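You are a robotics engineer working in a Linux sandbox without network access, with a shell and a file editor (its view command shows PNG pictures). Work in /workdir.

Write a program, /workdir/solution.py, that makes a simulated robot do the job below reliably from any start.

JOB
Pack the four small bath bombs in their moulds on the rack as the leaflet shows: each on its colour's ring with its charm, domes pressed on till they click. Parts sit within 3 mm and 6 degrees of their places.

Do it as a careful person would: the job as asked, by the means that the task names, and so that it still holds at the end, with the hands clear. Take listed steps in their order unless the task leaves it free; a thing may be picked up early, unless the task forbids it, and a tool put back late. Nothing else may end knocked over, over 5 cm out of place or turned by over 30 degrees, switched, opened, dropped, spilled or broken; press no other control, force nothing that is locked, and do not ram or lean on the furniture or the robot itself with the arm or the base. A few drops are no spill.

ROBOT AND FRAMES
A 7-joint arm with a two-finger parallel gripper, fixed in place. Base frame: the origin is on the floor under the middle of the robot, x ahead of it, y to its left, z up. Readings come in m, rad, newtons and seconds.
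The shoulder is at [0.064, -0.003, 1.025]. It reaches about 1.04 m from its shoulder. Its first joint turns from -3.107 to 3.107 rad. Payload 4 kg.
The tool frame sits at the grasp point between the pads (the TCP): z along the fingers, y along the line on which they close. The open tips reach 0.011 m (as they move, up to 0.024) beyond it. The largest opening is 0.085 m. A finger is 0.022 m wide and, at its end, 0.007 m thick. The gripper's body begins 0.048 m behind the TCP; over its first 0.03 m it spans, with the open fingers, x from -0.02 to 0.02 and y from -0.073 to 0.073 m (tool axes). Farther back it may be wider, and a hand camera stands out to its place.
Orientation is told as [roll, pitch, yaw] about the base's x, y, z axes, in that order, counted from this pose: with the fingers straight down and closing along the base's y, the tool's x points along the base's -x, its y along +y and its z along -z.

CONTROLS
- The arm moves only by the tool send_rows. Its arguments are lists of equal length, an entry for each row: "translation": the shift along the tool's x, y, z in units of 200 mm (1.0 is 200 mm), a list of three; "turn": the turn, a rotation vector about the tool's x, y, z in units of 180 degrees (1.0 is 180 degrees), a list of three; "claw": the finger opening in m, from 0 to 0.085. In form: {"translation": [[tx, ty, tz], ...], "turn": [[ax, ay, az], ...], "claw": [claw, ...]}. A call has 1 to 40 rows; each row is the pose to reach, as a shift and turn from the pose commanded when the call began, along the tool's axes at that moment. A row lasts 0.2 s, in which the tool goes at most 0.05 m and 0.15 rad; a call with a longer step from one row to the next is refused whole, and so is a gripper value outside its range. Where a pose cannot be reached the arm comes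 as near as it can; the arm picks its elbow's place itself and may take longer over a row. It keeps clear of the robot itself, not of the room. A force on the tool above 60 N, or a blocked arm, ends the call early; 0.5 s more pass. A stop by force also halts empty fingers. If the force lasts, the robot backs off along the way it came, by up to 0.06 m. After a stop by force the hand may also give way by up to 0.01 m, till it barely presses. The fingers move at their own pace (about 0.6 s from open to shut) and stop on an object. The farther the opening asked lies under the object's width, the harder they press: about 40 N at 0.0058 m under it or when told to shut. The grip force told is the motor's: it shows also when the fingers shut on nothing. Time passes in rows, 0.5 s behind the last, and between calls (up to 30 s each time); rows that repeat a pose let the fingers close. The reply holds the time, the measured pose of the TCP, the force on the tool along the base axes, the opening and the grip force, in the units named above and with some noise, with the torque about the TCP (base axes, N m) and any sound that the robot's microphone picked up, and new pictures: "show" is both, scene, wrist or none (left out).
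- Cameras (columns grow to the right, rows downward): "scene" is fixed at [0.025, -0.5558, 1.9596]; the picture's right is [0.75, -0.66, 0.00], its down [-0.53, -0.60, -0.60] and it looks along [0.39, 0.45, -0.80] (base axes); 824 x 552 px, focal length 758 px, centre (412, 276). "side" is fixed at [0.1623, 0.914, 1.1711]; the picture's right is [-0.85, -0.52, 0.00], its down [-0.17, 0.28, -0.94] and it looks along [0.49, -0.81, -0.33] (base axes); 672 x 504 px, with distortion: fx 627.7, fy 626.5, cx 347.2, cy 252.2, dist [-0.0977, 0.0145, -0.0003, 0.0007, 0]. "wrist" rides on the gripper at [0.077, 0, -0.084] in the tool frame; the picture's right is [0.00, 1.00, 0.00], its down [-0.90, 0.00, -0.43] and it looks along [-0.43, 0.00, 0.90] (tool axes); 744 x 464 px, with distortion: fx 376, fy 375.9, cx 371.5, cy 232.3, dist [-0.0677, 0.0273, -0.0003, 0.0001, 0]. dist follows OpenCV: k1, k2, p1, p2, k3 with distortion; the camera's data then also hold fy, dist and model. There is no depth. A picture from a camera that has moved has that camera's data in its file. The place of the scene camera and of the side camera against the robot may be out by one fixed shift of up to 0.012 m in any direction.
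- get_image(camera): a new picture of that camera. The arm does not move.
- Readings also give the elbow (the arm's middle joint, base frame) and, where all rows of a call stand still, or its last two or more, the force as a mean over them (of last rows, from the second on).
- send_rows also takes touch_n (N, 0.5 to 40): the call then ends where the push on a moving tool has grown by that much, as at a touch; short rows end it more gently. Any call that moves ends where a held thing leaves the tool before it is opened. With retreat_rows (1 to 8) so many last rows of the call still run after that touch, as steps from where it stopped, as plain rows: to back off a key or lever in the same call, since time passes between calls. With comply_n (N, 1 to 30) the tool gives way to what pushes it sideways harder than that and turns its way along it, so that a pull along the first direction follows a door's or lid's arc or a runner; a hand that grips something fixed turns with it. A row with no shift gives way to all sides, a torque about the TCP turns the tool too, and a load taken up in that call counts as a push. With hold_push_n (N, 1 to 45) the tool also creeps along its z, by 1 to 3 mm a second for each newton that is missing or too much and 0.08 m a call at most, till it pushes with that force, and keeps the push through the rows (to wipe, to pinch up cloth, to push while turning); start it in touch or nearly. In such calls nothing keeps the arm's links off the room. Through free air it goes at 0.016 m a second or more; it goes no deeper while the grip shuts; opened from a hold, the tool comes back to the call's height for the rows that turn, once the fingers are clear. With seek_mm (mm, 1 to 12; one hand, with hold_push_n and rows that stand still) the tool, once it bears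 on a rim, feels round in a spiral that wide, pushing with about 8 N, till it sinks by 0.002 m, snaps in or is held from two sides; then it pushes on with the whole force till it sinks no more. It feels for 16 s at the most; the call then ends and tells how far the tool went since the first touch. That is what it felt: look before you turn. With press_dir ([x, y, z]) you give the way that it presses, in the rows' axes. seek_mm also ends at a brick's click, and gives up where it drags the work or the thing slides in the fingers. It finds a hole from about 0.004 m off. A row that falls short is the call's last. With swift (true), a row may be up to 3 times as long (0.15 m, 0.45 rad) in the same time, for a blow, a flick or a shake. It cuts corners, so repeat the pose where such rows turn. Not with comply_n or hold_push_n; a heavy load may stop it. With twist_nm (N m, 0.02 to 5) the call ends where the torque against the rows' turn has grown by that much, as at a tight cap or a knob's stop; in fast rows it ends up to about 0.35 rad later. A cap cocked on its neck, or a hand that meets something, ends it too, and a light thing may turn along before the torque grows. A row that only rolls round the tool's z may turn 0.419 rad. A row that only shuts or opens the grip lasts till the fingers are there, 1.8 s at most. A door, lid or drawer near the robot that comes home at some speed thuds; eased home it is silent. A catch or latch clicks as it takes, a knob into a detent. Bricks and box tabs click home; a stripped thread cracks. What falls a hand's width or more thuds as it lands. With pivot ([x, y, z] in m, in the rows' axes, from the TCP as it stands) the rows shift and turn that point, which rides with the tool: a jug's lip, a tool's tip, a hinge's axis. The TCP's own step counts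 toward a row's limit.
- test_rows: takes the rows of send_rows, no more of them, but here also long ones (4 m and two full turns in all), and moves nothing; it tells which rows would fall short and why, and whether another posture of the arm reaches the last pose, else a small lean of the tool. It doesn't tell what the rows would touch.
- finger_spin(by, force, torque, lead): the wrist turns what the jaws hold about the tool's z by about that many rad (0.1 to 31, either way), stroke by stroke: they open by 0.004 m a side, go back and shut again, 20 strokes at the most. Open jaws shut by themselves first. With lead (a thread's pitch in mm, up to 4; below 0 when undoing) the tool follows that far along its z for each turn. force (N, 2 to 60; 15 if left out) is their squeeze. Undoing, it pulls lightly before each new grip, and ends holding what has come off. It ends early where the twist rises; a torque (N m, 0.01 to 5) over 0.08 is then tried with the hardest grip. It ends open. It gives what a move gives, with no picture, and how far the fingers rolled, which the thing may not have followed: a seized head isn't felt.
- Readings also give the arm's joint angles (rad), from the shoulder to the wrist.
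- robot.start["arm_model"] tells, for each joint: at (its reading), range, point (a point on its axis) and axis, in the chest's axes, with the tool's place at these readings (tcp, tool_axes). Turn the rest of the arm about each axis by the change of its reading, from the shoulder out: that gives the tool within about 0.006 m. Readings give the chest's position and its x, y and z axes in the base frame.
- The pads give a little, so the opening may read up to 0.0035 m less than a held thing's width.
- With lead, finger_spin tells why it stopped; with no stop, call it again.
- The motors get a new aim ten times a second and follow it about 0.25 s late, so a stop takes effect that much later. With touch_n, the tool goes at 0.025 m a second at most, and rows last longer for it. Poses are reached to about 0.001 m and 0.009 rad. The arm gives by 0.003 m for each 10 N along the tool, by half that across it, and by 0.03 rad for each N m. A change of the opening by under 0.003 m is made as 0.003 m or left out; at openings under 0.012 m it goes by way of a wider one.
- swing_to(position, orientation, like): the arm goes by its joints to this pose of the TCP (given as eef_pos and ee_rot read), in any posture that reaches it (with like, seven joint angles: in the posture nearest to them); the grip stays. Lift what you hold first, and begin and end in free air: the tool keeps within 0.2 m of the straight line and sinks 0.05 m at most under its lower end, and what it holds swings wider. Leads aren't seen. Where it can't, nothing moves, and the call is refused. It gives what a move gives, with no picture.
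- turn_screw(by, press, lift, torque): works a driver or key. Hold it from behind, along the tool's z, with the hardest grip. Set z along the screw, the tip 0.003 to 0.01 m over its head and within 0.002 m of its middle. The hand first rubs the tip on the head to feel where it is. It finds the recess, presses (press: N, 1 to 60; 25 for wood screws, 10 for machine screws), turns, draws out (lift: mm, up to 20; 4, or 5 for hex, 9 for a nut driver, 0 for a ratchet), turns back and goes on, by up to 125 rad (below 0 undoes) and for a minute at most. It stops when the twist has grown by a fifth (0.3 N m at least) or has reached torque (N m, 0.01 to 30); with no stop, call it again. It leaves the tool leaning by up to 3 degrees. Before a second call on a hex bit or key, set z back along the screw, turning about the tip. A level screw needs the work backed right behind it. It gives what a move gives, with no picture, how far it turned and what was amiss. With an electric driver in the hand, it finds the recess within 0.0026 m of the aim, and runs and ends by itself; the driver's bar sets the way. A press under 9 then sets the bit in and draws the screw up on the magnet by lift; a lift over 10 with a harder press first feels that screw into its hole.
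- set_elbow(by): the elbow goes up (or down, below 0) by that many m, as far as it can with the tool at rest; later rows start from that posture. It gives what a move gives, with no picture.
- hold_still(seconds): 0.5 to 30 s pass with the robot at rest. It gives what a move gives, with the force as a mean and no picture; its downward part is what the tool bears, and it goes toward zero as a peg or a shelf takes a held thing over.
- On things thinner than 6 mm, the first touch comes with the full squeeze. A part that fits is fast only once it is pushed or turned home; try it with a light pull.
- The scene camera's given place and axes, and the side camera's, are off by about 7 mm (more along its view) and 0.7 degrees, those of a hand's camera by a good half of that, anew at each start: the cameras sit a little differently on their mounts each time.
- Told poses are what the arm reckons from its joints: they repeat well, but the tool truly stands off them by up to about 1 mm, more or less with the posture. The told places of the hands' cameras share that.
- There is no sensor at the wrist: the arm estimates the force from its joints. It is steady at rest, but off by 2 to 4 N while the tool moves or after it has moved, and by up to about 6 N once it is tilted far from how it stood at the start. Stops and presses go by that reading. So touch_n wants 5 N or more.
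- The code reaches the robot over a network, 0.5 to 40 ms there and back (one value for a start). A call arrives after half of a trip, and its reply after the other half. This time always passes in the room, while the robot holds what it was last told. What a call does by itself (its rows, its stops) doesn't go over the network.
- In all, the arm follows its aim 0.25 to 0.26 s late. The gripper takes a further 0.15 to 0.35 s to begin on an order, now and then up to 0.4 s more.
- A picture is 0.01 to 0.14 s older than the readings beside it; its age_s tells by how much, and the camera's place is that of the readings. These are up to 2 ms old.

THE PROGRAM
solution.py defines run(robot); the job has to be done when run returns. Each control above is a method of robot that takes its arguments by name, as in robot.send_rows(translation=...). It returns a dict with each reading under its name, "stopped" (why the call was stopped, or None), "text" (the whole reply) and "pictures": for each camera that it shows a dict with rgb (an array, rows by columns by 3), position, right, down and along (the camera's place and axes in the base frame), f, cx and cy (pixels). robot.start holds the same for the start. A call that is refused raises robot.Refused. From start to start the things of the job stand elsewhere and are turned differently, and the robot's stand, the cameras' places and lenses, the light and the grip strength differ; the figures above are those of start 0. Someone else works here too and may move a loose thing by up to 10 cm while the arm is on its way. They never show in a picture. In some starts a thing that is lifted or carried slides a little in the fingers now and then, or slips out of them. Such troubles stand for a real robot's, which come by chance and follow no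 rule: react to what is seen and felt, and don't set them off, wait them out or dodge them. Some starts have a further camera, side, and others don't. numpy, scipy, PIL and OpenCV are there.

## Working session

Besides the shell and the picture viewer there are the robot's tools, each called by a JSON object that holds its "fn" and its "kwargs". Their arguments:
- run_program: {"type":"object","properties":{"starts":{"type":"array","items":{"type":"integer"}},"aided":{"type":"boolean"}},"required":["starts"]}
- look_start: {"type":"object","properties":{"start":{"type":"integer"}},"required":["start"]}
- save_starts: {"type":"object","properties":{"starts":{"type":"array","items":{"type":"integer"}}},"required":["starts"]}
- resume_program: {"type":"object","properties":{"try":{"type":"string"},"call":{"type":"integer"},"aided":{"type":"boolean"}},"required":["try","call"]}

Start 0 reads:
time: 0.0
eef_pos: [0.3058, 0.3437, 1.0698]
ee_rot: [0.0, 0.0, 0.0]
ft_force: [0.0, 0.0, 0.0]
moment: [0.0, 0.0, 0.0]
width: 0.0851
grasp_force: 0.0
joint angles: [0.925, 0.271, -0.03, 1.463, 0.009, 1.408, 2.185]
elbow: [0.132, 0.0872, 1.43]
chest position: [-0.0001, 0.0002, 1.0247]
chest axes: [[1.0, -0.0002, 0.0], [0.0002, 1.0, 0.0], [0.0, 0.0, 1.0]]
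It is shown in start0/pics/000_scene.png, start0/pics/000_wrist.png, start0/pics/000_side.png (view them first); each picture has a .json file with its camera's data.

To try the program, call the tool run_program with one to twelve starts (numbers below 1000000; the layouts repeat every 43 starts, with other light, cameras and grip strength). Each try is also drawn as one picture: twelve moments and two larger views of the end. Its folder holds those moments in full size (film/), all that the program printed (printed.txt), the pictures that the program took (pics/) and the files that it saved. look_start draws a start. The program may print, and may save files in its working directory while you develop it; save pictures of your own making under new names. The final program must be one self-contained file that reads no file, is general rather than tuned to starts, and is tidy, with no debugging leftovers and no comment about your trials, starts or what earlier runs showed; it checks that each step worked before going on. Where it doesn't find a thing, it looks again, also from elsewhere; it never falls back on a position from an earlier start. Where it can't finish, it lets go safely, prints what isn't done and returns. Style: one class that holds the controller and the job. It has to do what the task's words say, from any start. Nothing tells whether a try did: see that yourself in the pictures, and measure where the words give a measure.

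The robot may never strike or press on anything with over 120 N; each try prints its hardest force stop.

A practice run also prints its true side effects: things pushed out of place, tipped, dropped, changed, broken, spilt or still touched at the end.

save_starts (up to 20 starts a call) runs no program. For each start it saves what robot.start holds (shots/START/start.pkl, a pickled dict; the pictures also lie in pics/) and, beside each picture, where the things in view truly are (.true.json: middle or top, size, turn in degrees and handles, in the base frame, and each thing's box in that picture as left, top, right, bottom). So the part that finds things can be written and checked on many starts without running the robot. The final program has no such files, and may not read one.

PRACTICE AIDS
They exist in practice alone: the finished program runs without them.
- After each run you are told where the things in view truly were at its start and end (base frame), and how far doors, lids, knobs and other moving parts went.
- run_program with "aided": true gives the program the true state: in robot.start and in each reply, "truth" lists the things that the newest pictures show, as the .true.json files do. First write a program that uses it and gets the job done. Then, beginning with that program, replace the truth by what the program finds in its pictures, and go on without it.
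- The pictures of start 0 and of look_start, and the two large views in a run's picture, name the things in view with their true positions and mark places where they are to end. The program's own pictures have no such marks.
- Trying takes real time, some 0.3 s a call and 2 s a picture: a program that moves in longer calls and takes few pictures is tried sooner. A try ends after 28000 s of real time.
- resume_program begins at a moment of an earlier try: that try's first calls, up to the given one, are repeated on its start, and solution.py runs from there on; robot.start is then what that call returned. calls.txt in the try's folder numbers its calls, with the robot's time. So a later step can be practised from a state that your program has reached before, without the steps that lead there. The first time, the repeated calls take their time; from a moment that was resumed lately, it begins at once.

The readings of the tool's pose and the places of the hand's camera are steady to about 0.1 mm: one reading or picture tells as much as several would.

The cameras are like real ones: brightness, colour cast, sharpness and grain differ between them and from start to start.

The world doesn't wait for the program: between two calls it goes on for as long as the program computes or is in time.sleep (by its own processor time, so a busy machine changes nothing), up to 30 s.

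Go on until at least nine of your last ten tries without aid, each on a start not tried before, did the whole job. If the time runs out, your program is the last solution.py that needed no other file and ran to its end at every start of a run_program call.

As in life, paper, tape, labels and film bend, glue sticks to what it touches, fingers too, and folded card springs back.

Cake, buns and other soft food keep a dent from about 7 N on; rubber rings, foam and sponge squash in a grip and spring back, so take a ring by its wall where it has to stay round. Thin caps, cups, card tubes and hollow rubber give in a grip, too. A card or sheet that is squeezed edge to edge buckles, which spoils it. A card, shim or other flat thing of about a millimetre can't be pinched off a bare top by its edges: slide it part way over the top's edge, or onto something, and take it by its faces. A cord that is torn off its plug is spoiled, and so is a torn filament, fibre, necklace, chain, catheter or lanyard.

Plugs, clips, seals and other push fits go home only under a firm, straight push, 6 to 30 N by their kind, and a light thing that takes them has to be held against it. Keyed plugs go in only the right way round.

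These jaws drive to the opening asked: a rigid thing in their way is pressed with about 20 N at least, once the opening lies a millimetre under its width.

```bash
cd /workdir; ls -laR . | head -50; for f in start0/pics/*.json; do echo $f; cat $f; echo; done; nproc; free -g; python3 -c "import cv2, scipy, numpy; print(cv2.__version__, scipy.__version__, numpy.__version__)"; python3 --version
```

```text
.:
total 16
drwxr-xr-x  4 agent agent 4096 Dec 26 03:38 .
drwxr-xr-x 22 root  root  4096 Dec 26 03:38 ..
drwxr-xr-x  2 agent agent 4096 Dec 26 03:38 pics
drwxr-xr-x  3 agent agent 4096 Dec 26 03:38 start0

./pics:
total 8
drwxr-xr-x 2 agent agent 4096 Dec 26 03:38 .
drwxr-xr-x 4 agent agent 4096 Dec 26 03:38 ..

./start0:
total 12
drwxr-xr-x 3 agent agent 4096 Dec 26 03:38 .
drwxr-xr-x 4 agent agent 4096 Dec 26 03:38 ..
drwxr-xr-x 2 agent agent 4096 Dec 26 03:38 pics

./start0/pics:
total 1620
drwxr-xr-x 2 agent agent   4096 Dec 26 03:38 .
drwxr-xr-x 3 agent agent   4096 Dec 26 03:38 ..
-rw-r--r-- 1 agent agent    198 Jan  1  1970 000_scene.json
-rw-r--r-- 1 agent agent 669234 Jan  1  1970 000_scene.png
-rw-r--r-- 1 agent agent    275 Jan  1  1970 000_side.json
-rw-r--r-- 1 agent agent 498624 Jan  1  1970 000_side.png
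-rw-r--r-- 1 agent agent    275 Jan  1  1970 000_wrist.json
-rw-r--r-- 1 agent agent 465179 Jan  1  1970 000_wrist.png
start0/pics/000_scene.json
{"position": [0.025, -0.5558, 1.9596], "right": [0.7498, -0.6617, 0.0], "down": [-0.5309, -0.6016, -0.5968], "along": [0.3949, 0.4475, -0.8024], "f": 758.3, "cx": 412.0, "cy": 276.0, "age_s": 0.044}
start0/pics/000_side.json
{"position": [0.1623, 0.914, 1.1711], "right": [-0.8546, -0.5192, 0.0], "down": [-0.17, 0.2799, -0.9449], "along": [0.4906, -0.8075, -0.3275], "f": 627.7, "cx": 347.2, "cy": 252.2, "fy": 626.5, "dist": [-0.0977, 0.0145, -0.0003, 0.0007, 0], "model": "radial", "age_s": 0.047}
start0/pics/000_wrist.json
{"position": [0.2289, 0.3429, 1.1544], "right": [-0.0005, 1.0, 0.0014], "down": [0.9027, -0.0002, 0.4301], "along": [0.4301, 0.0014, -0.9027], "f": 376.0, "cx": 371.5, "cy": 232.3, "fy": 375.9, "dist": [-0.0677, 0.0273, -0.0003, 0.0001, 0], "model": "radial", "age_s": 0.035}
2
               total        used        free      shared  buff/cache   available
Mem:               3           0           3           0           0           3
Swap:              0           0           0
4.12.0 1.16.1 2.3.5
Python 3.13.15
```

View /workdir/start0/pics/000_scene.png

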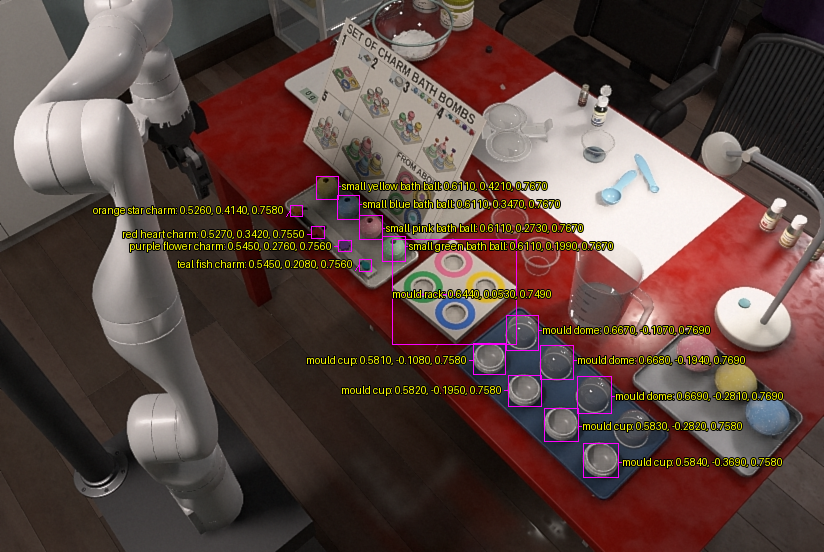

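View /workdir/start0/pics/000_wrist.png

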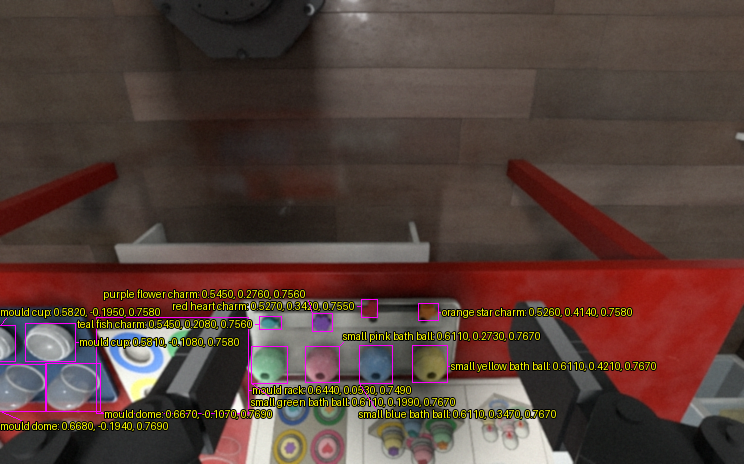

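View /workdir/start0/pics/000_side.png

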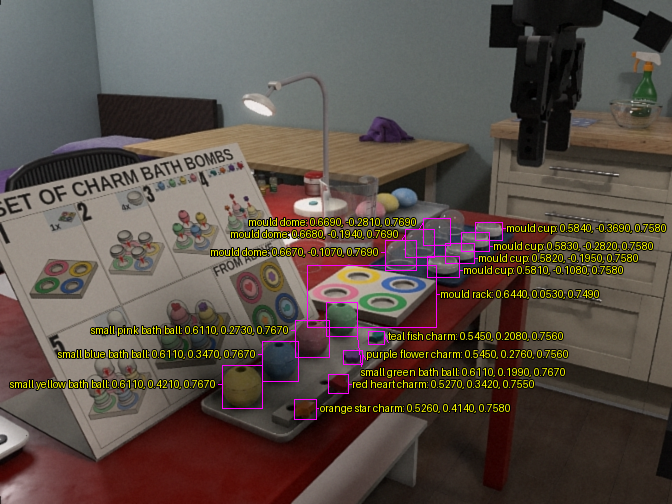

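{"fn": "save_starts", "kwargs": {"starts": [0,1,2,3,4,5,6,7,8,9,10,11,12,13,14,15,16,17,18,19]}}

```text
shots/0: start.pkl, pics/000_scene.true.json, pics/000_wrist.true.json, pics/000_side.true.json
shots/1: start.pkl, pics/000_scene.true.json, pics/000_wrist.true.json, pics/000_side.true.json
shots/2: start.pkl, pics/000_scene.true.json, pics/000_wrist.true.json, pics/000_side.true.json
shots/3: start.pkl, pics/000_scene.true.json, pics/000_wrist.true.json, pics/000_side.true.json
shots/4: start.pkl, pics/000_scene.true.json, pics/000_wrist.true.json, pics/000_side.true.json
shots/5: start.pkl, pics/000_scene.true.json, pics/000_wrist.true.json, pics/000_side.true.json
shots/6: start.pkl, pics/000_scene.true.json, pics/000_wrist.true.json, pics/000_side.true.json
shots/7: start.pkl, pics/000_scene.true.json, pics/000_wrist.true.json, pics/000_side.true.json
shots/8: start.pkl, pics/000_scene.true.json, pics/000_wrist.true.json, pics/000_side.true.json
shots/9: start.pkl, pics/000_scene.true.json, pics/000_wrist.true.json, pics/000_side.true.json
shots/10: start.pkl, pics/000_scene.true.json, pics/000_wrist.true.json, pics/000_side.true.json
shots/11: start.pkl, pics/000_scene.true.json, pics/000_wrist.true.json, pics/000_side.true.json
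shots/12: start.pkl, pics/000_scene.true.json, pics/000_wrist.true.json, pics/000_side.true.json
shots/13: start.pkl, pics/000_scene.true.json, pics/000_wrist.true.json, pics/000_side.true.json
shots/14: start.pkl, pics/000_scene.true.json, pics/000_wrist.true.json, pics/000_side.true.json
shots/15: start.pkl, pics/000_scene.true.json, pics/000_wrist.true.json, pics/000_side.true.json
shots/16: start.pkl, pics/000_scene.true.json, pics/000_wrist.true.json, pics/000_side.true.json
shots/17: start.pkl, pics/000_scene.true.json, pics/000_wrist.true.json, pics/000_side.true.json
shots/18: start.pkl, pics/000_scene.true.json, pics/000_wrist.true.json, pics/000_side.true.json
shots/19: start.pkl, pics/000_scene.true.json, pics/000_wrist.true.json, pics/000_side.true.json
```

```bash
cd /workdir; ls shots/0 shots/0/pics; python3 -c "
import json
for c in ['scene']:
    d=json.load(open(f'shots/0/pics/000_{c}.true.json'))
    for t in (d if isinstance(d,list) else d.items()): print(t)
import pickle
s=pickle.load(open('shots/0/start.pkl','rb'))
for k,v in s.items():
    if k=='pictures':
        for c,p in v.items(): print(c,{a:(b if a!='rgb' else b.shape) for a,b in p.items()})
    else: print(k,v)
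"
```

```text
shots/0:
pics
start.pkl

shots/0/pics:
000_scene.json
000_scene.png
000_scene.true.json
000_side.json
000_side.png
000_side.true.json
000_wrist.json
000_wrist.png
000_wrist.true.json
('time_s', 0.0)
('things', [{'name': 'mould rack', 'centre': [0.644, 0.053, 0.749], 'size': [0.172, 0.172, 0.018], 'yaw': -86.0, 'tilt': 0, 'foot_top_z': [0.74, 0.758], 'box': [392, 239, 516, 344]}, {'name': 'mould cup', 'centre': [0.581, -0.108, 0.758], 'size': [0.057, 0.057, 0.028], 'yaw': -89.0, 'tilt': 0, 'foot_top_z': [0.744, 0.772], 'box': [473, 343, 505, 374]}, {'name': 'small pink bath ball', 'centre': [0.611, 0.273, 0.767], 'size': [0.046, 0.046, 0.046], 'yaw': -90.0, 'tilt': 0, 'foot_top_z': [0.744, 0.79], 'box': [359, 215, 382, 239]}, {'name': 'red heart charm', 'centre': [0.527, 0.342, 0.755], 'size': [0.025, 0.022, 0.016], 'yaw': 134.0, 'tilt': 13, 'foot_top_z': [0.743, 0.766], 'box': [311, 226, 324, 238]}, {'name': 'mould cup', 'centre': [0.582, -0.195, 0.758], 'size': [0.057, 0.057, 0.028], 'yaw': -89.0, 'tilt': 0, 'foot_top_z': [0.744, 0.772], 'box': [508, 375, 541, 406]}, {'name': 'small yellow bath ball', 'centre': [0.611, 0.421, 0.767], 'size': [0.046, 0.046, 0.046], 'yaw': -90.0, 'tilt': 0, 'foot_top_z': [0.744, 0.79], 'box': [316, 176, 338, 199]}, {'name': 'purple flower charm', 'centre': [0.545, 0.276, 0.756], 'size': [0.026, 0.024, 0.016], 'yaw': -90.0, 'tilt': 0, 'foot_top_z': [0.748, 0.764], 'box': [338, 240, 351, 251]}, {'name': 'mould cup', 'centre': [0.583, -0.282, 0.758], 'size': [0.057, 0.057, 0.028], 'yaw': -89.0, 'tilt': 0, 'foot_top_z': [0.744, 0.772], 'box': [544, 408, 578, 441]}, {'name': 'small green bath ball', 'centre': [0.611, 0.199, 0.767], 'size': [0.046, 0.046, 0.046], 'yaw': -90.0, 'tilt': 0, 'foot_top_z': [0.744, 0.79], 'box': [382,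 236, 405, 261]}, {'name': 'orange star charm', 'centre': [0.526, 0.414, 0.758], 'size': [0.025, 0.024, 0.016], 'yaw': -84.0, 'tilt': 12, 'foot_top_z': [0.748, 0.769], 'box': [290, 205, 302, 216]}, {'name': 'mould cup', 'centre': [0.584, -0.369, 0.758], 'size': [0.057, 0.057, 0.028], 'yaw': -89.0, 'tilt': 0, 'foot_top_z': [0.744, 0.772], 'box': [583, 443, 618, 477]}, {'name': 'small blue bath ball', 'centre': [0.611, 0.347, 0.767], 'size': [0.046, 0.046, 0.046], 'yaw': -90.0, 'tilt': 0, 'foot_top_z': [0.744, 0.79], 'box': [337, 195, 359, 219]}, {'name': 'teal fish charm', 'centre': [0.545, 0.208, 0.756], 'size': [0.026, 0.016, 0.016], 'yaw': -90.0, 'tilt': 0, 'foot_top_z': [0.748, 0.764], 'box': [359, 259, 371, 271]}, {'name': 'mould dome', 'centre': [0.667, -0.107, 0.769], 'size': [0.058, 0.058, 0.05], 'yaw': -89.0, 'tilt': 0, 'foot_top_z': [0.744, 0.794], 'box': [506, 315, 538, 350]}, {'name': 'mould dome', 'centre': [0.668, -0.194, 0.769], 'size': [0.058, 0.058, 0.05], 'yaw': -89.0, 'tilt': 0, 'foot_top_z': [0.744, 0.794], 'box': [540, 345, 573, 379]}, {'name': 'mould dome', 'centre': [0.669, -0.281, 0.769], 'size': [0.058, 0.058, 0.05], 'yaw': -89.0, 'tilt': 0, 'foot_top_z': [0.744, 0.794], 'box': [577, 376, 611, 413]}])
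stopped None
text time: 0.0
eef_pos: [0.3058, 0.3437, 1.0698]
ee_rot: [0.0, 0.0, 0.0]
ft_force: [0.0, 0.0, 0.0]
moment: [0.0, 0.0, 0.0]
width: 0.0851
grasp_force: 0.0
joint angles: [0.925, 0.271, -0.03, 1.463, 0.009, 1.408, 2.185]
elbow: [0.132, 0.0872, 1.43]
chest position: [-0.0001, 0.0002, 1.0247]
chest axes: [[1.0, -0.0002, 0.0], [0.0002, 1.0, 0.0], [0.0, 0.0, 1.0]]
time 0.0
eef_pos [0.3058, 0.3437, 1.0698]
ee_rot [0.0, 0.0, 0.0]
ft_force [0.0, 0.0, 0.0]
moment [0.0, 0.0, 0.0]
width 0.0851
grasp_force 0.0
joint angles [0.925, 0.271, -0.03, 1.463, 0.009, 1.408, 2.185]
elbow [0.132, 0.0872, 1.43]
chest position [-0.0001, 0.0002, 1.0247]
chest axes [[1.0, -0.0002, 0.0], [0.0002, 1.0, 0.0], [0.0, 0.0, 1.0]]
scene {'position': array([ 0.025 , -0.5558,  1.9596]), 'right': array([ 0.7498, -0.6617,  0.    ]), 'down': array([-0.5309, -0.6016, -0.5968]), 'along': array([ 0.3949,  0.4475, -0.8024]), 'f': 758.3, 'cx': 412.0, 'cy': 276.0, 'age_s': 0.044, 'rgb': (552, 824, 3)}
wrist {'position': array([0.2289, 0.3429, 1.1544]), 'right': array([-5.0e-04,  1.0e+00,  1.4e-03]), 'down': array([ 9.027e-01, -2.000e-04,  4.301e-01]), 'along': array([ 0.4301,  0.0014, -0.9027]), 'f': 376.0, 'cx': 371.5, 'cy': 232.3, 'fy': 375.9, 'dist': array([-0.0677,  0.0273, -0.0003,  0.0001,  0.    ]), 'model': 'radial', 'age_s': 0.035, 'rgb': (464, 744, 3)}
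side {'position': array([0.1623, 0.914 , 1.1711]), 'right': array([-0.8546, -0.5192,  0.    ]), 'down': array([-0.17  ,  0.2799, -0.9449]), 'along': array([ 0.4906, -0.8075, -0.3275]), 'f': 627.7, 'cx': 347.2, 'cy': 252.2, 'fy': 626.5, 'dist': array([-0.0977,  0.0145, -0.0003,  0.0007,  0.    ]), 'model': 'radial', 'age_s': 0.047, 'rgb': (504, 672, 3)}
arm_model {'at': [0.92572, 0.27122, -0.0295, 1.46276, 0.00855, 1.40778, 2.18568], 'range': [[-3.05433, 3.05433], [-2.19911, 2.19911], [-3.05433, 3.05433], [0.03491, 2.53073], [-3.05433, 3.05433], [-2.04204, 2.04204], [-3.05433, 3.05433]], 'point': [[0.06, 0.0, -0.1284], [0.0643, -0.0032, 0.0], [0.1033, 0.038, 0.2027], [0.132, 0.0867, 0.4054], [0.2455, 0.2583, 0.3717], [0.3057, 0.3438, 0.3545], [0.3056, 0.3438, 0.187]], 'axis': [[0.0, 0.0, 1.0], [-0.799, 0.6013, 0.0], [-0.1611, -0.214, -0.9635], [-0.8158, 0.5783, 0.0079], [-0.5696, -0.8057, 0.1623], [-0.8166, 0.5772, -0.0005], [-0.0004, 0.0003, 1.0]], 'slides': [False, False, False, False, False, False, False], 'tcp': [0.3056, 0.3437, 0.045], 'tool_axes': [[-1.0, 0.0003, -0.0004], [0.0003, 1.0, -0.0003], [0.0004, -0.0003, -1.0]]}
```

View /workdir/shots/0/pics/000_scene.png

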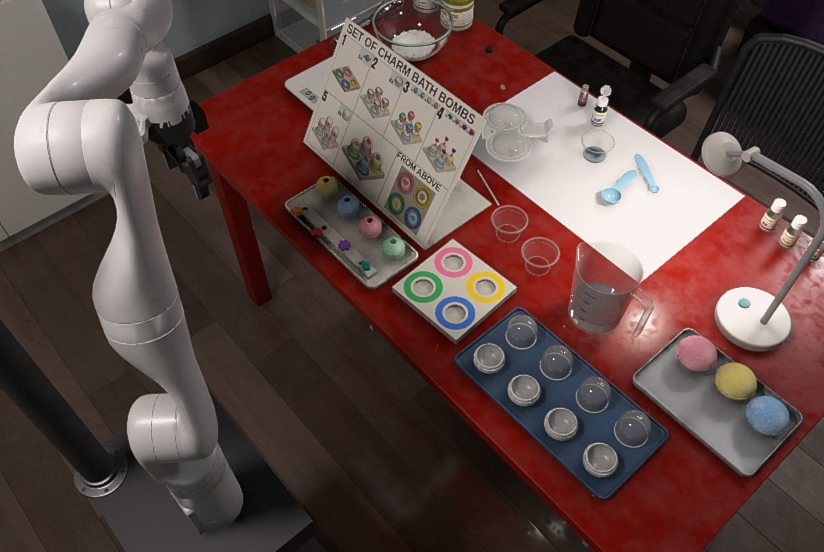

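```bash
cd /workdir; mkdir -p tmp; python3 -c "
import cv2, numpy as np
ims=[cv2.resize(cv2.imread(f'shots/{i}/pics/000_scene.png'),(660,442),interpolation=cv2.INTER_AREA) for i in range(1,10)]
cv2.imwrite('tmp/m1.png',np.vstack([np.hstack(ims[i*3:i*3+3]) for i in range(3)]))
im=cv2.imread('shots/0/pics/000_side.png')
cv2.imwrite('tmp/z.png',cv2.resize(im[130:470,0:460],None,fx=3.5,fy=3.5,interpolation=cv2.INTER_CUBIC))
import json
for i in range(20):
    print('---',i)
    seen={}
    for c in ['scene','side','wrist']:
        d=json.load(open(f'shots/{i}/pics/000_{c}.true.json'))
        for t in d['things']:
            seen[(t['name'],tuple(t['centre']))]=t
    if i<4:
      for k in sorted(seen):
        t=seen[k]; print(t['name'],t['centre'],t['size'],t['yaw'],t['tilt'],t['foot_top_z'], {a:b for a,b in t.items() if a not in ['name','centre','size','yaw','tilt','foot_top_z','box']})
"
```

```text
--- 0
mould cup [0.581, -0.108, 0.758] [0.057, 0.057, 0.028] -89.0 0 [0.744, 0.772] {}
mould cup [0.582, -0.195, 0.758] [0.057, 0.057, 0.028] -89.0 0 [0.744, 0.772] {}
mould cup [0.583, -0.282, 0.758] [0.057, 0.057, 0.028] -89.0 0 [0.744, 0.772] {}
mould cup [0.584, -0.369, 0.758] [0.057, 0.057, 0.028] -89.0 0 [0.744, 0.772] {}
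mould dome [0.667, -0.107, 0.769] [0.058, 0.058, 0.05] -89.0 0 [0.744, 0.794] {}
mould dome [0.668, -0.194, 0.769] [0.058, 0.058, 0.05] -89.0 0 [0.744, 0.794] {}
mould dome [0.669, -0.281, 0.769] [0.058, 0.058, 0.05] -89.0 0 [0.744, 0.794] {}
mould rack [0.644, 0.053, 0.749] [0.172, 0.172, 0.018] -86.0 0 [0.74, 0.758] {}
orange star charm [0.526, 0.414, 0.758] [0.025, 0.024, 0.016] -84.0 12 [0.748, 0.769] {}
purple flower charm [0.545, 0.276, 0.756] [0.026, 0.024, 0.016] -90.0 0 [0.748, 0.764] {}
red heart charm [0.527, 0.342, 0.755] [0.025, 0.022, 0.016] 134.0 13 [0.743, 0.766] {}
small blue bath ball [0.611, 0.347, 0.767] [0.046, 0.046, 0.046] -90.0 0 [0.744, 0.79] {}
small green bath ball [0.611, 0.199, 0.767] [0.046, 0.046, 0.046] -90.0 0 [0.744, 0.79] {}
small pink bath ball [0.611, 0.273, 0.767] [0.046, 0.046, 0.046] -90.0 0 [0.744, 0.79] {}
small yellow bath ball [0.611, 0.421, 0.767] [0.046, 0.046, 0.046] -90.0 0 [0.744, 0.79] {}
teal fish charm [0.545, 0.208, 0.756] [0.026, 0.016, 0.016] -90.0 0 [0.748, 0.764] {}
--- 1
mould cup [0.569, -0.321, 0.758] [0.057, 0.057, 0.028] -90.0 0 [0.744, 0.772] {}
mould cup [0.569, -0.234, 0.758] [0.057, 0.057, 0.028] -90.0 0 [0.744, 0.772] {}
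mould cup [0.569, -0.147, 0.758] [0.057, 0.057, 0.028] -90.0 0 [0.744, 0.772] {}
mould cup [0.569, -0.06, 0.758] [0.057, 0.057, 0.028] -90.0 0 [0.744, 0.772] {}
mould dome [0.655, -0.234, 0.769] [0.058, 0.058, 0.05] -90.0 0 [0.744, 0.794] {}
mould dome [0.655, -0.147, 0.769] [0.058, 0.058, 0.05] -90.0 0 [0.744, 0.794] {}
mould dome [0.655, -0.06, 0.769] [0.058, 0.058, 0.05] -90.0 0 [0.744, 0.794] {}
mould rack [0.655, 0.1, 0.749] [0.172, 0.172, 0.018] -90.0 0 [0.74, 0.758] {}
orange star charm [0.532, 0.525, 0.748] [0.025, 0.024, 0.016] -69.0 0 [0.74, 0.756] {}
purple flower charm [0.545, 0.326, 0.756] [0.026, 0.024, 0.016] -90.0 0 [0.748, 0.764] {}
red heart charm [0.545, 0.394, 0.756] [0.025, 0.022, 0.016] -90.0 0 [0.748, 0.764] {}
small blue bath ball [0.611, 0.397, 0.767] [0.046, 0.046, 0.046] -90.0 0 [0.744, 0.79] {}
small green bath ball [0.611, 0.249, 0.767] [0.046, 0.046, 0.046] -90.0 0 [0.744, 0.79] {}
small pink bath ball [0.611, 0.323, 0.767] [0.046, 0.046, 0.046] -90.0 0 [0.744, 0.79] {}
small yellow bath ball [0.611, 0.471, 0.767] [0.046, 0.046, 0.046] -90.0 0 [0.744, 0.79] {}
teal fish charm [0.545, 0.258, 0.756] [0.026, 0.016, 0.016] -90.0 0 [0.748, 0.764] {}
--- 2
mould cup [0.619, -0.421, 0.758] [0.057, 0.057, 0.028] -90.0 0 [0.744, 0.772] {}
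mould cup [0.619, -0.334, 0.758] [0.057, 0.057, 0.028] -90.0 0 [0.744, 0.772] {}
mould cup [0.619, -0.247, 0.758] [0.057, 0.057, 0.028] -90.0 0 [0.744, 0.772] {}
mould cup [0.619, -0.16, 0.758] [0.057, 0.057, 0.028] -90.0 0 [0.744, 0.772] {}
mould dome [0.705, -0.334, 0.769] [0.058, 0.058, 0.05] -90.0 0 [0.744, 0.794] {}
mould dome [0.705, -0.247, 0.769] [0.058, 0.058, 0.05] -90.0 0 [0.744, 0.794] {}
mould dome [0.705, -0.16, 0.769] [0.058, 0.058, 0.05] -90.0 0 [0.744, 0.794] {}
mould rack [0.728, -0.005, 0.749] [0.172, 0.172, 0.018] 180.0 0 [0.74, 0.758] {}
orange star charm [0.596, 0.362, 0.756] [0.025, 0.024, 0.016] -90.0 0 [0.748, 0.764] {}
purple flower charm [0.595, 0.226, 0.756] [0.026, 0.024, 0.016] -90.0 0 [0.748, 0.764] {}
red heart charm [0.577, 0.293, 0.755] [0.025, 0.022, 0.016] -136.0 12 [0.743, 0.766] {}
small blue bath ball [0.661, 0.297, 0.767] [0.046, 0.046, 0.046] -90.0 0 [0.744, 0.79] {}
small green bath ball [0.661, 0.149, 0.767] [0.046, 0.046, 0.046] -90.0 0 [0.744, 0.79] {}
small pink bath ball [0.661, 0.223, 0.767] [0.046, 0.046, 0.046] -90.0 0 [0.744, 0.79] {}
small yellow bath ball [0.661, 0.371, 0.767] [0.046, 0.046, 0.046] -90.0 0 [0.744, 0.79] {}
teal fish charm [0.595, 0.158, 0.756] [0.026, 0.016, 0.016] -90.0 0 [0.748, 0.764] {}
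--- 3
mould cup [0.513, -0.318, 0.758] [0.057, 0.057, 0.028] -23.0 0 [0.744, 0.772] {}
mould cup [0.529, -0.147, 0.758] [0.057, 0.057, 0.028] -90.0 0 [0.744, 0.772] {}
mould cup [0.529, -0.06, 0.758] [0.057, 0.057, 0.028] -90.0 0 [0.744, 0.772] {}
mould cup [0.53, -0.234, 0.758] [0.057, 0.057, 0.028] -90.0 0 [0.744, 0.772] {}
mould dome [0.615, -0.146, 0.769] [0.058, 0.058, 0.05] -90.0 0 [0.744, 0.794] {}
mould dome [0.615, -0.059, 0.769] [0.058, 0.058, 0.05] -90.0 0 [0.744, 0.794] {}
mould dome [0.616, -0.233, 0.769] [0.058, 0.058, 0.05] -90.0 0 [0.744, 0.794] {}
mould rack [0.591, 0.102, 0.749] [0.172, 0.172, 0.018] -90.0 0 [0.74, 0.758] {}
orange star charm [0.482, 0.487, 0.756] [0.025, 0.024, 0.016] -91.0 0 [0.748, 0.764] {}
purple flower charm [0.477, 0.351, 0.756] [0.026, 0.024, 0.016] -91.0 0 [0.748, 0.764] {}
red heart charm [0.479, 0.419, 0.756] [0.025, 0.022, 0.016] -91.0 0 [0.748, 0.764] {}
small blue bath ball [0.545, 0.42, 0.767] [0.046, 0.046, 0.046] -91.0 0 [0.744, 0.79] {}
small green bath ball [0.541, 0.272, 0.767] [0.046, 0.046, 0.046] -91.0 0 [0.744, 0.79] {}
small pink bath ball [0.543, 0.346, 0.767] [0.046, 0.046, 0.046] -91.0 0 [0.744, 0.79] {}
small yellow bath ball [0.547, 0.494, 0.767] [0.046, 0.046, 0.046] -91.0 0 [0.744, 0.79] {}
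teal fish charm [0.475, 0.283, 0.756] [0.026, 0.016, 0.016] -91.0 0 [0.748, 0.764] {}
--- 4
--- 5
--- 6
--- 7
--- 8
--- 9
--- 10
--- 11
--- 12
--- 13
--- 14
--- 15
--- 16
--- 17
--- 18
--- 19
```

View /workdir/tmp/m1.png

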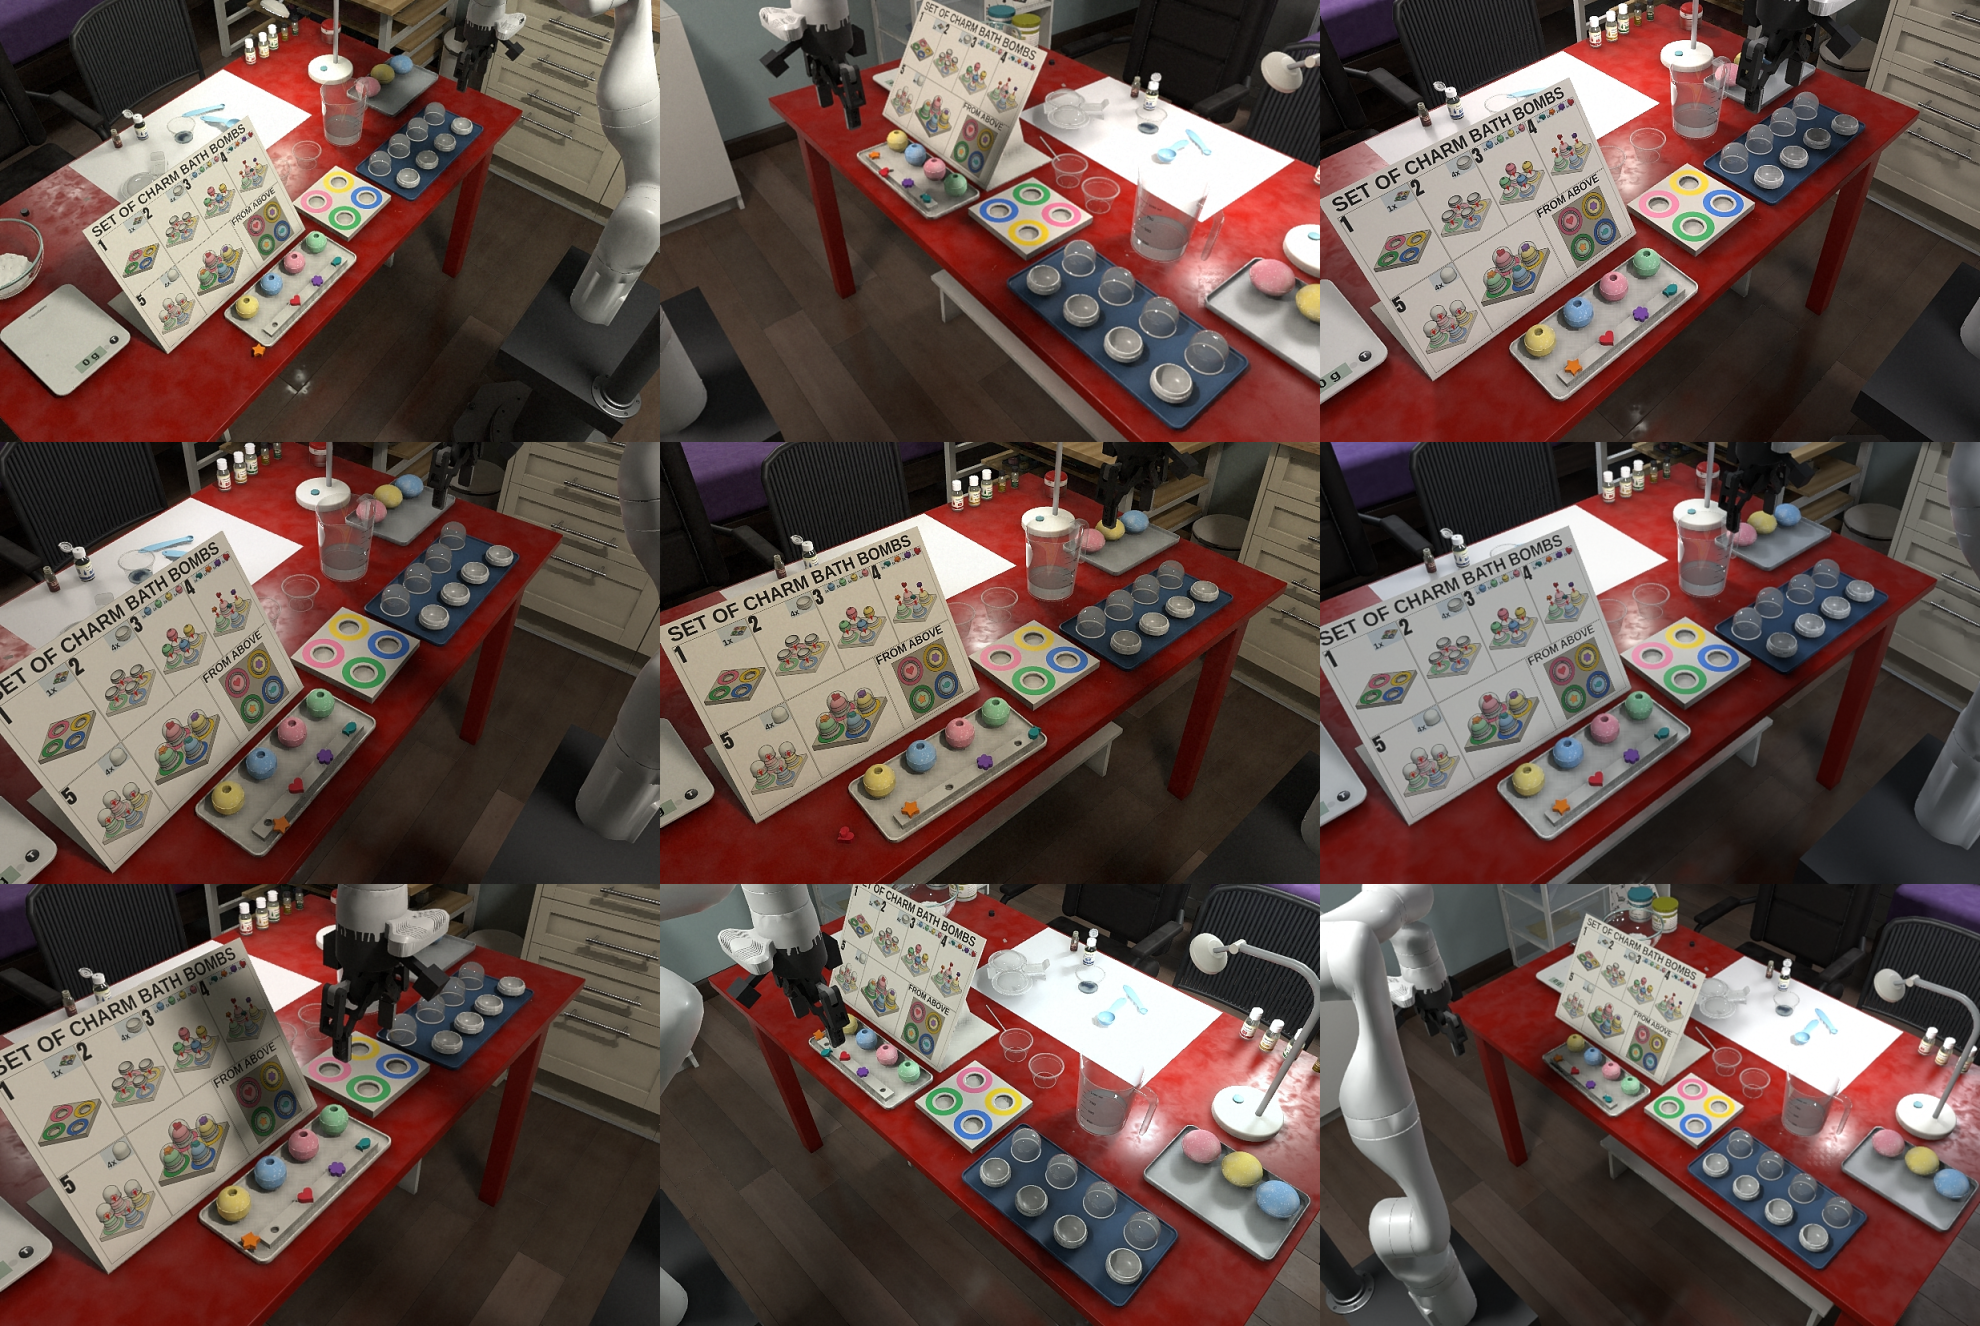

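View /workdir/tmp/z.png

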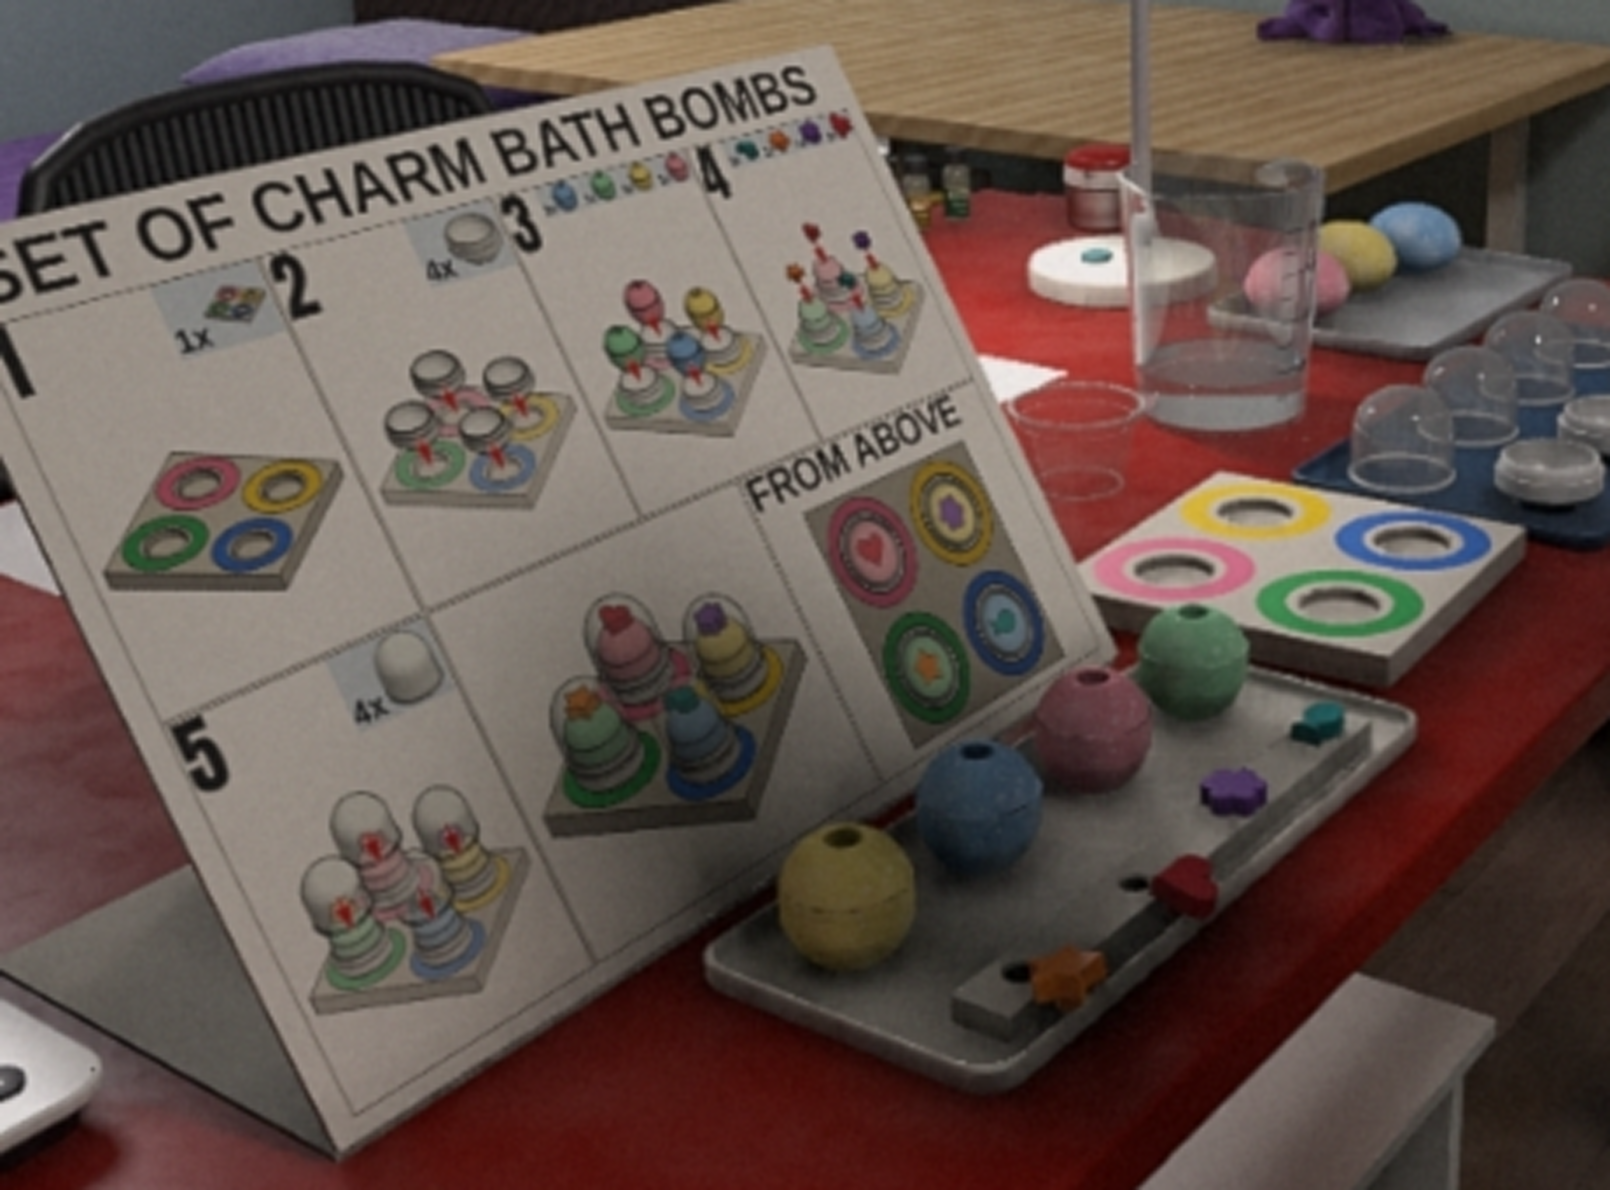

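{"fn": "save_starts", "kwargs": {"starts": [20,21,22,23,24,25,26,27,28,29,30,31,32,33,34,35,36,37,38,39]}}

```text
shots/20: start.pkl, pics/000_scene.true.json, pics/000_wrist.true.json, pics/000_side.true.json
shots/21: start.pkl, pics/000_scene.true.json, pics/000_wrist.true.json, pics/000_side.true.json
shots/22: start.pkl, pics/000_scene.true.json, pics/000_wrist.true.json, pics/000_side.true.json
shots/23: start.pkl, pics/000_scene.true.json, pics/000_wrist.true.json, pics/000_side.true.json
shots/24: start.pkl, pics/000_scene.true.json, pics/000_wrist.true.json, pics/000_side.true.json
shots/25: start.pkl, pics/000_scene.true.json, pics/000_wrist.true.json, pics/000_side.true.json
shots/26: start.pkl, pics/000_scene.true.json, pics/000_wrist.true.json, pics/000_side.true.json
shots/27: start.pkl, pics/000_scene.true.json, pics/000_wrist.true.json, pics/000_side.true.json
shots/28: start.pkl, pics/000_scene.true.json, pics/000_wrist.true.json, pics/000_side.true.json
shots/29: start.pkl, pics/000_scene.true.json, pics/000_wrist.true.json, pics/000_side.true.json
shots/30: start.pkl, pics/000_scene.true.json, pics/000_wrist.true.json, pics/000_side.true.json
shots/31: start.pkl, pics/000_scene.true.json, pics/000_wrist.true.json, pics/000_side.true.json
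shots/32: start.pkl, pics/000_scene.true.json, pics/000_wrist.true.json, pics/000_side.true.json
shots/33: start.pkl, pics/000_scene.true.json, pics/000_wrist.true.json, pics/000_side.true.json
shots/34: start.pkl, pics/000_scene.true.json, pics/000_wrist.true.json, pics/000_side.true.json
shots/35: start.pkl, pics/000_scene.true.json, pics/000_wrist.true.json, pics/000_side.true.json
shots/36: start.pkl, pics/000_scene.true.json, pics/000_wrist.true.json, pics/000_side.true.json
shots/37: start.pkl, pics/000_scene.true.json, pics/000_wrist.true.json, pics/000_side.true.json
shots/38: start.pkl, pics/000_scene.true.json, pics/000_wrist.true.json, pics/000_side.true.json
shots/39: start.pkl, pics/000_scene.true.json, pics/000_wrist.true.json, pics/000_side.true.json
```

{"fn": "save_starts", "kwargs": {"starts": [40,41,42,43,44,45,46,47]}}

```text
shots/40: start.pkl, pics/000_scene.true.json, pics/000_wrist.true.json, pics/000_side.true.json
shots/41: start.pkl, pics/000_scene.true.json, pics/000_wrist.true.json, pics/000_side.true.json
shots/42: start.pkl, pics/000_scene.true.json, pics/000_wrist.true.json, pics/000_side.true.json
shots/43: start.pkl, pics/000_scene.true.json, pics/000_wrist.true.json, pics/000_side.true.json
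shots/44: start.pkl, pics/000_scene.true.json, pics/000_wrist.true.json, pics/000_side.true.json
shots/45: start.pkl, pics/000_scene.true.json, pics/000_wrist.true.json, pics/000_side.true.json
shots/46: start.pkl, pics/000_scene.true.json, pics/000_wrist.true.json, pics/000_side.true.json
shots/47: start.pkl, pics/000_scene.true.json, pics/000_wrist.true.json, pics/000_side.true.json
```

{"fn": "look_start", "kwargs": {"start": 5}}

```text
time: 0.0
eef_pos: [0.5378, -0.0781, 1.0323]
ee_rot: [0.002, 0.0, 0.002]
ft_force: [0.0, 0.0, 0.0]
moment: [0.0, 0.0, 0.0]
width: 0.0851
grasp_force: 0.0
joint angles: [0.283, 0.489, 0.735, 1.365, -0.325, 1.41, -2.695]
elbow: [0.2549, 0.049, 1.3939]
chest position: [-0.0, -0.0, 1.0248]
chest axes: [[1.0, -0.0002, 0.0], [0.0002, 1.0, 0.0], [0.0, 0.0, 1.0]]
pictures: runs/004_start5/pics/000_scene.png, runs/004_start5/pics/000_wrist.png, runs/004_start5/pics/000_side.png
```

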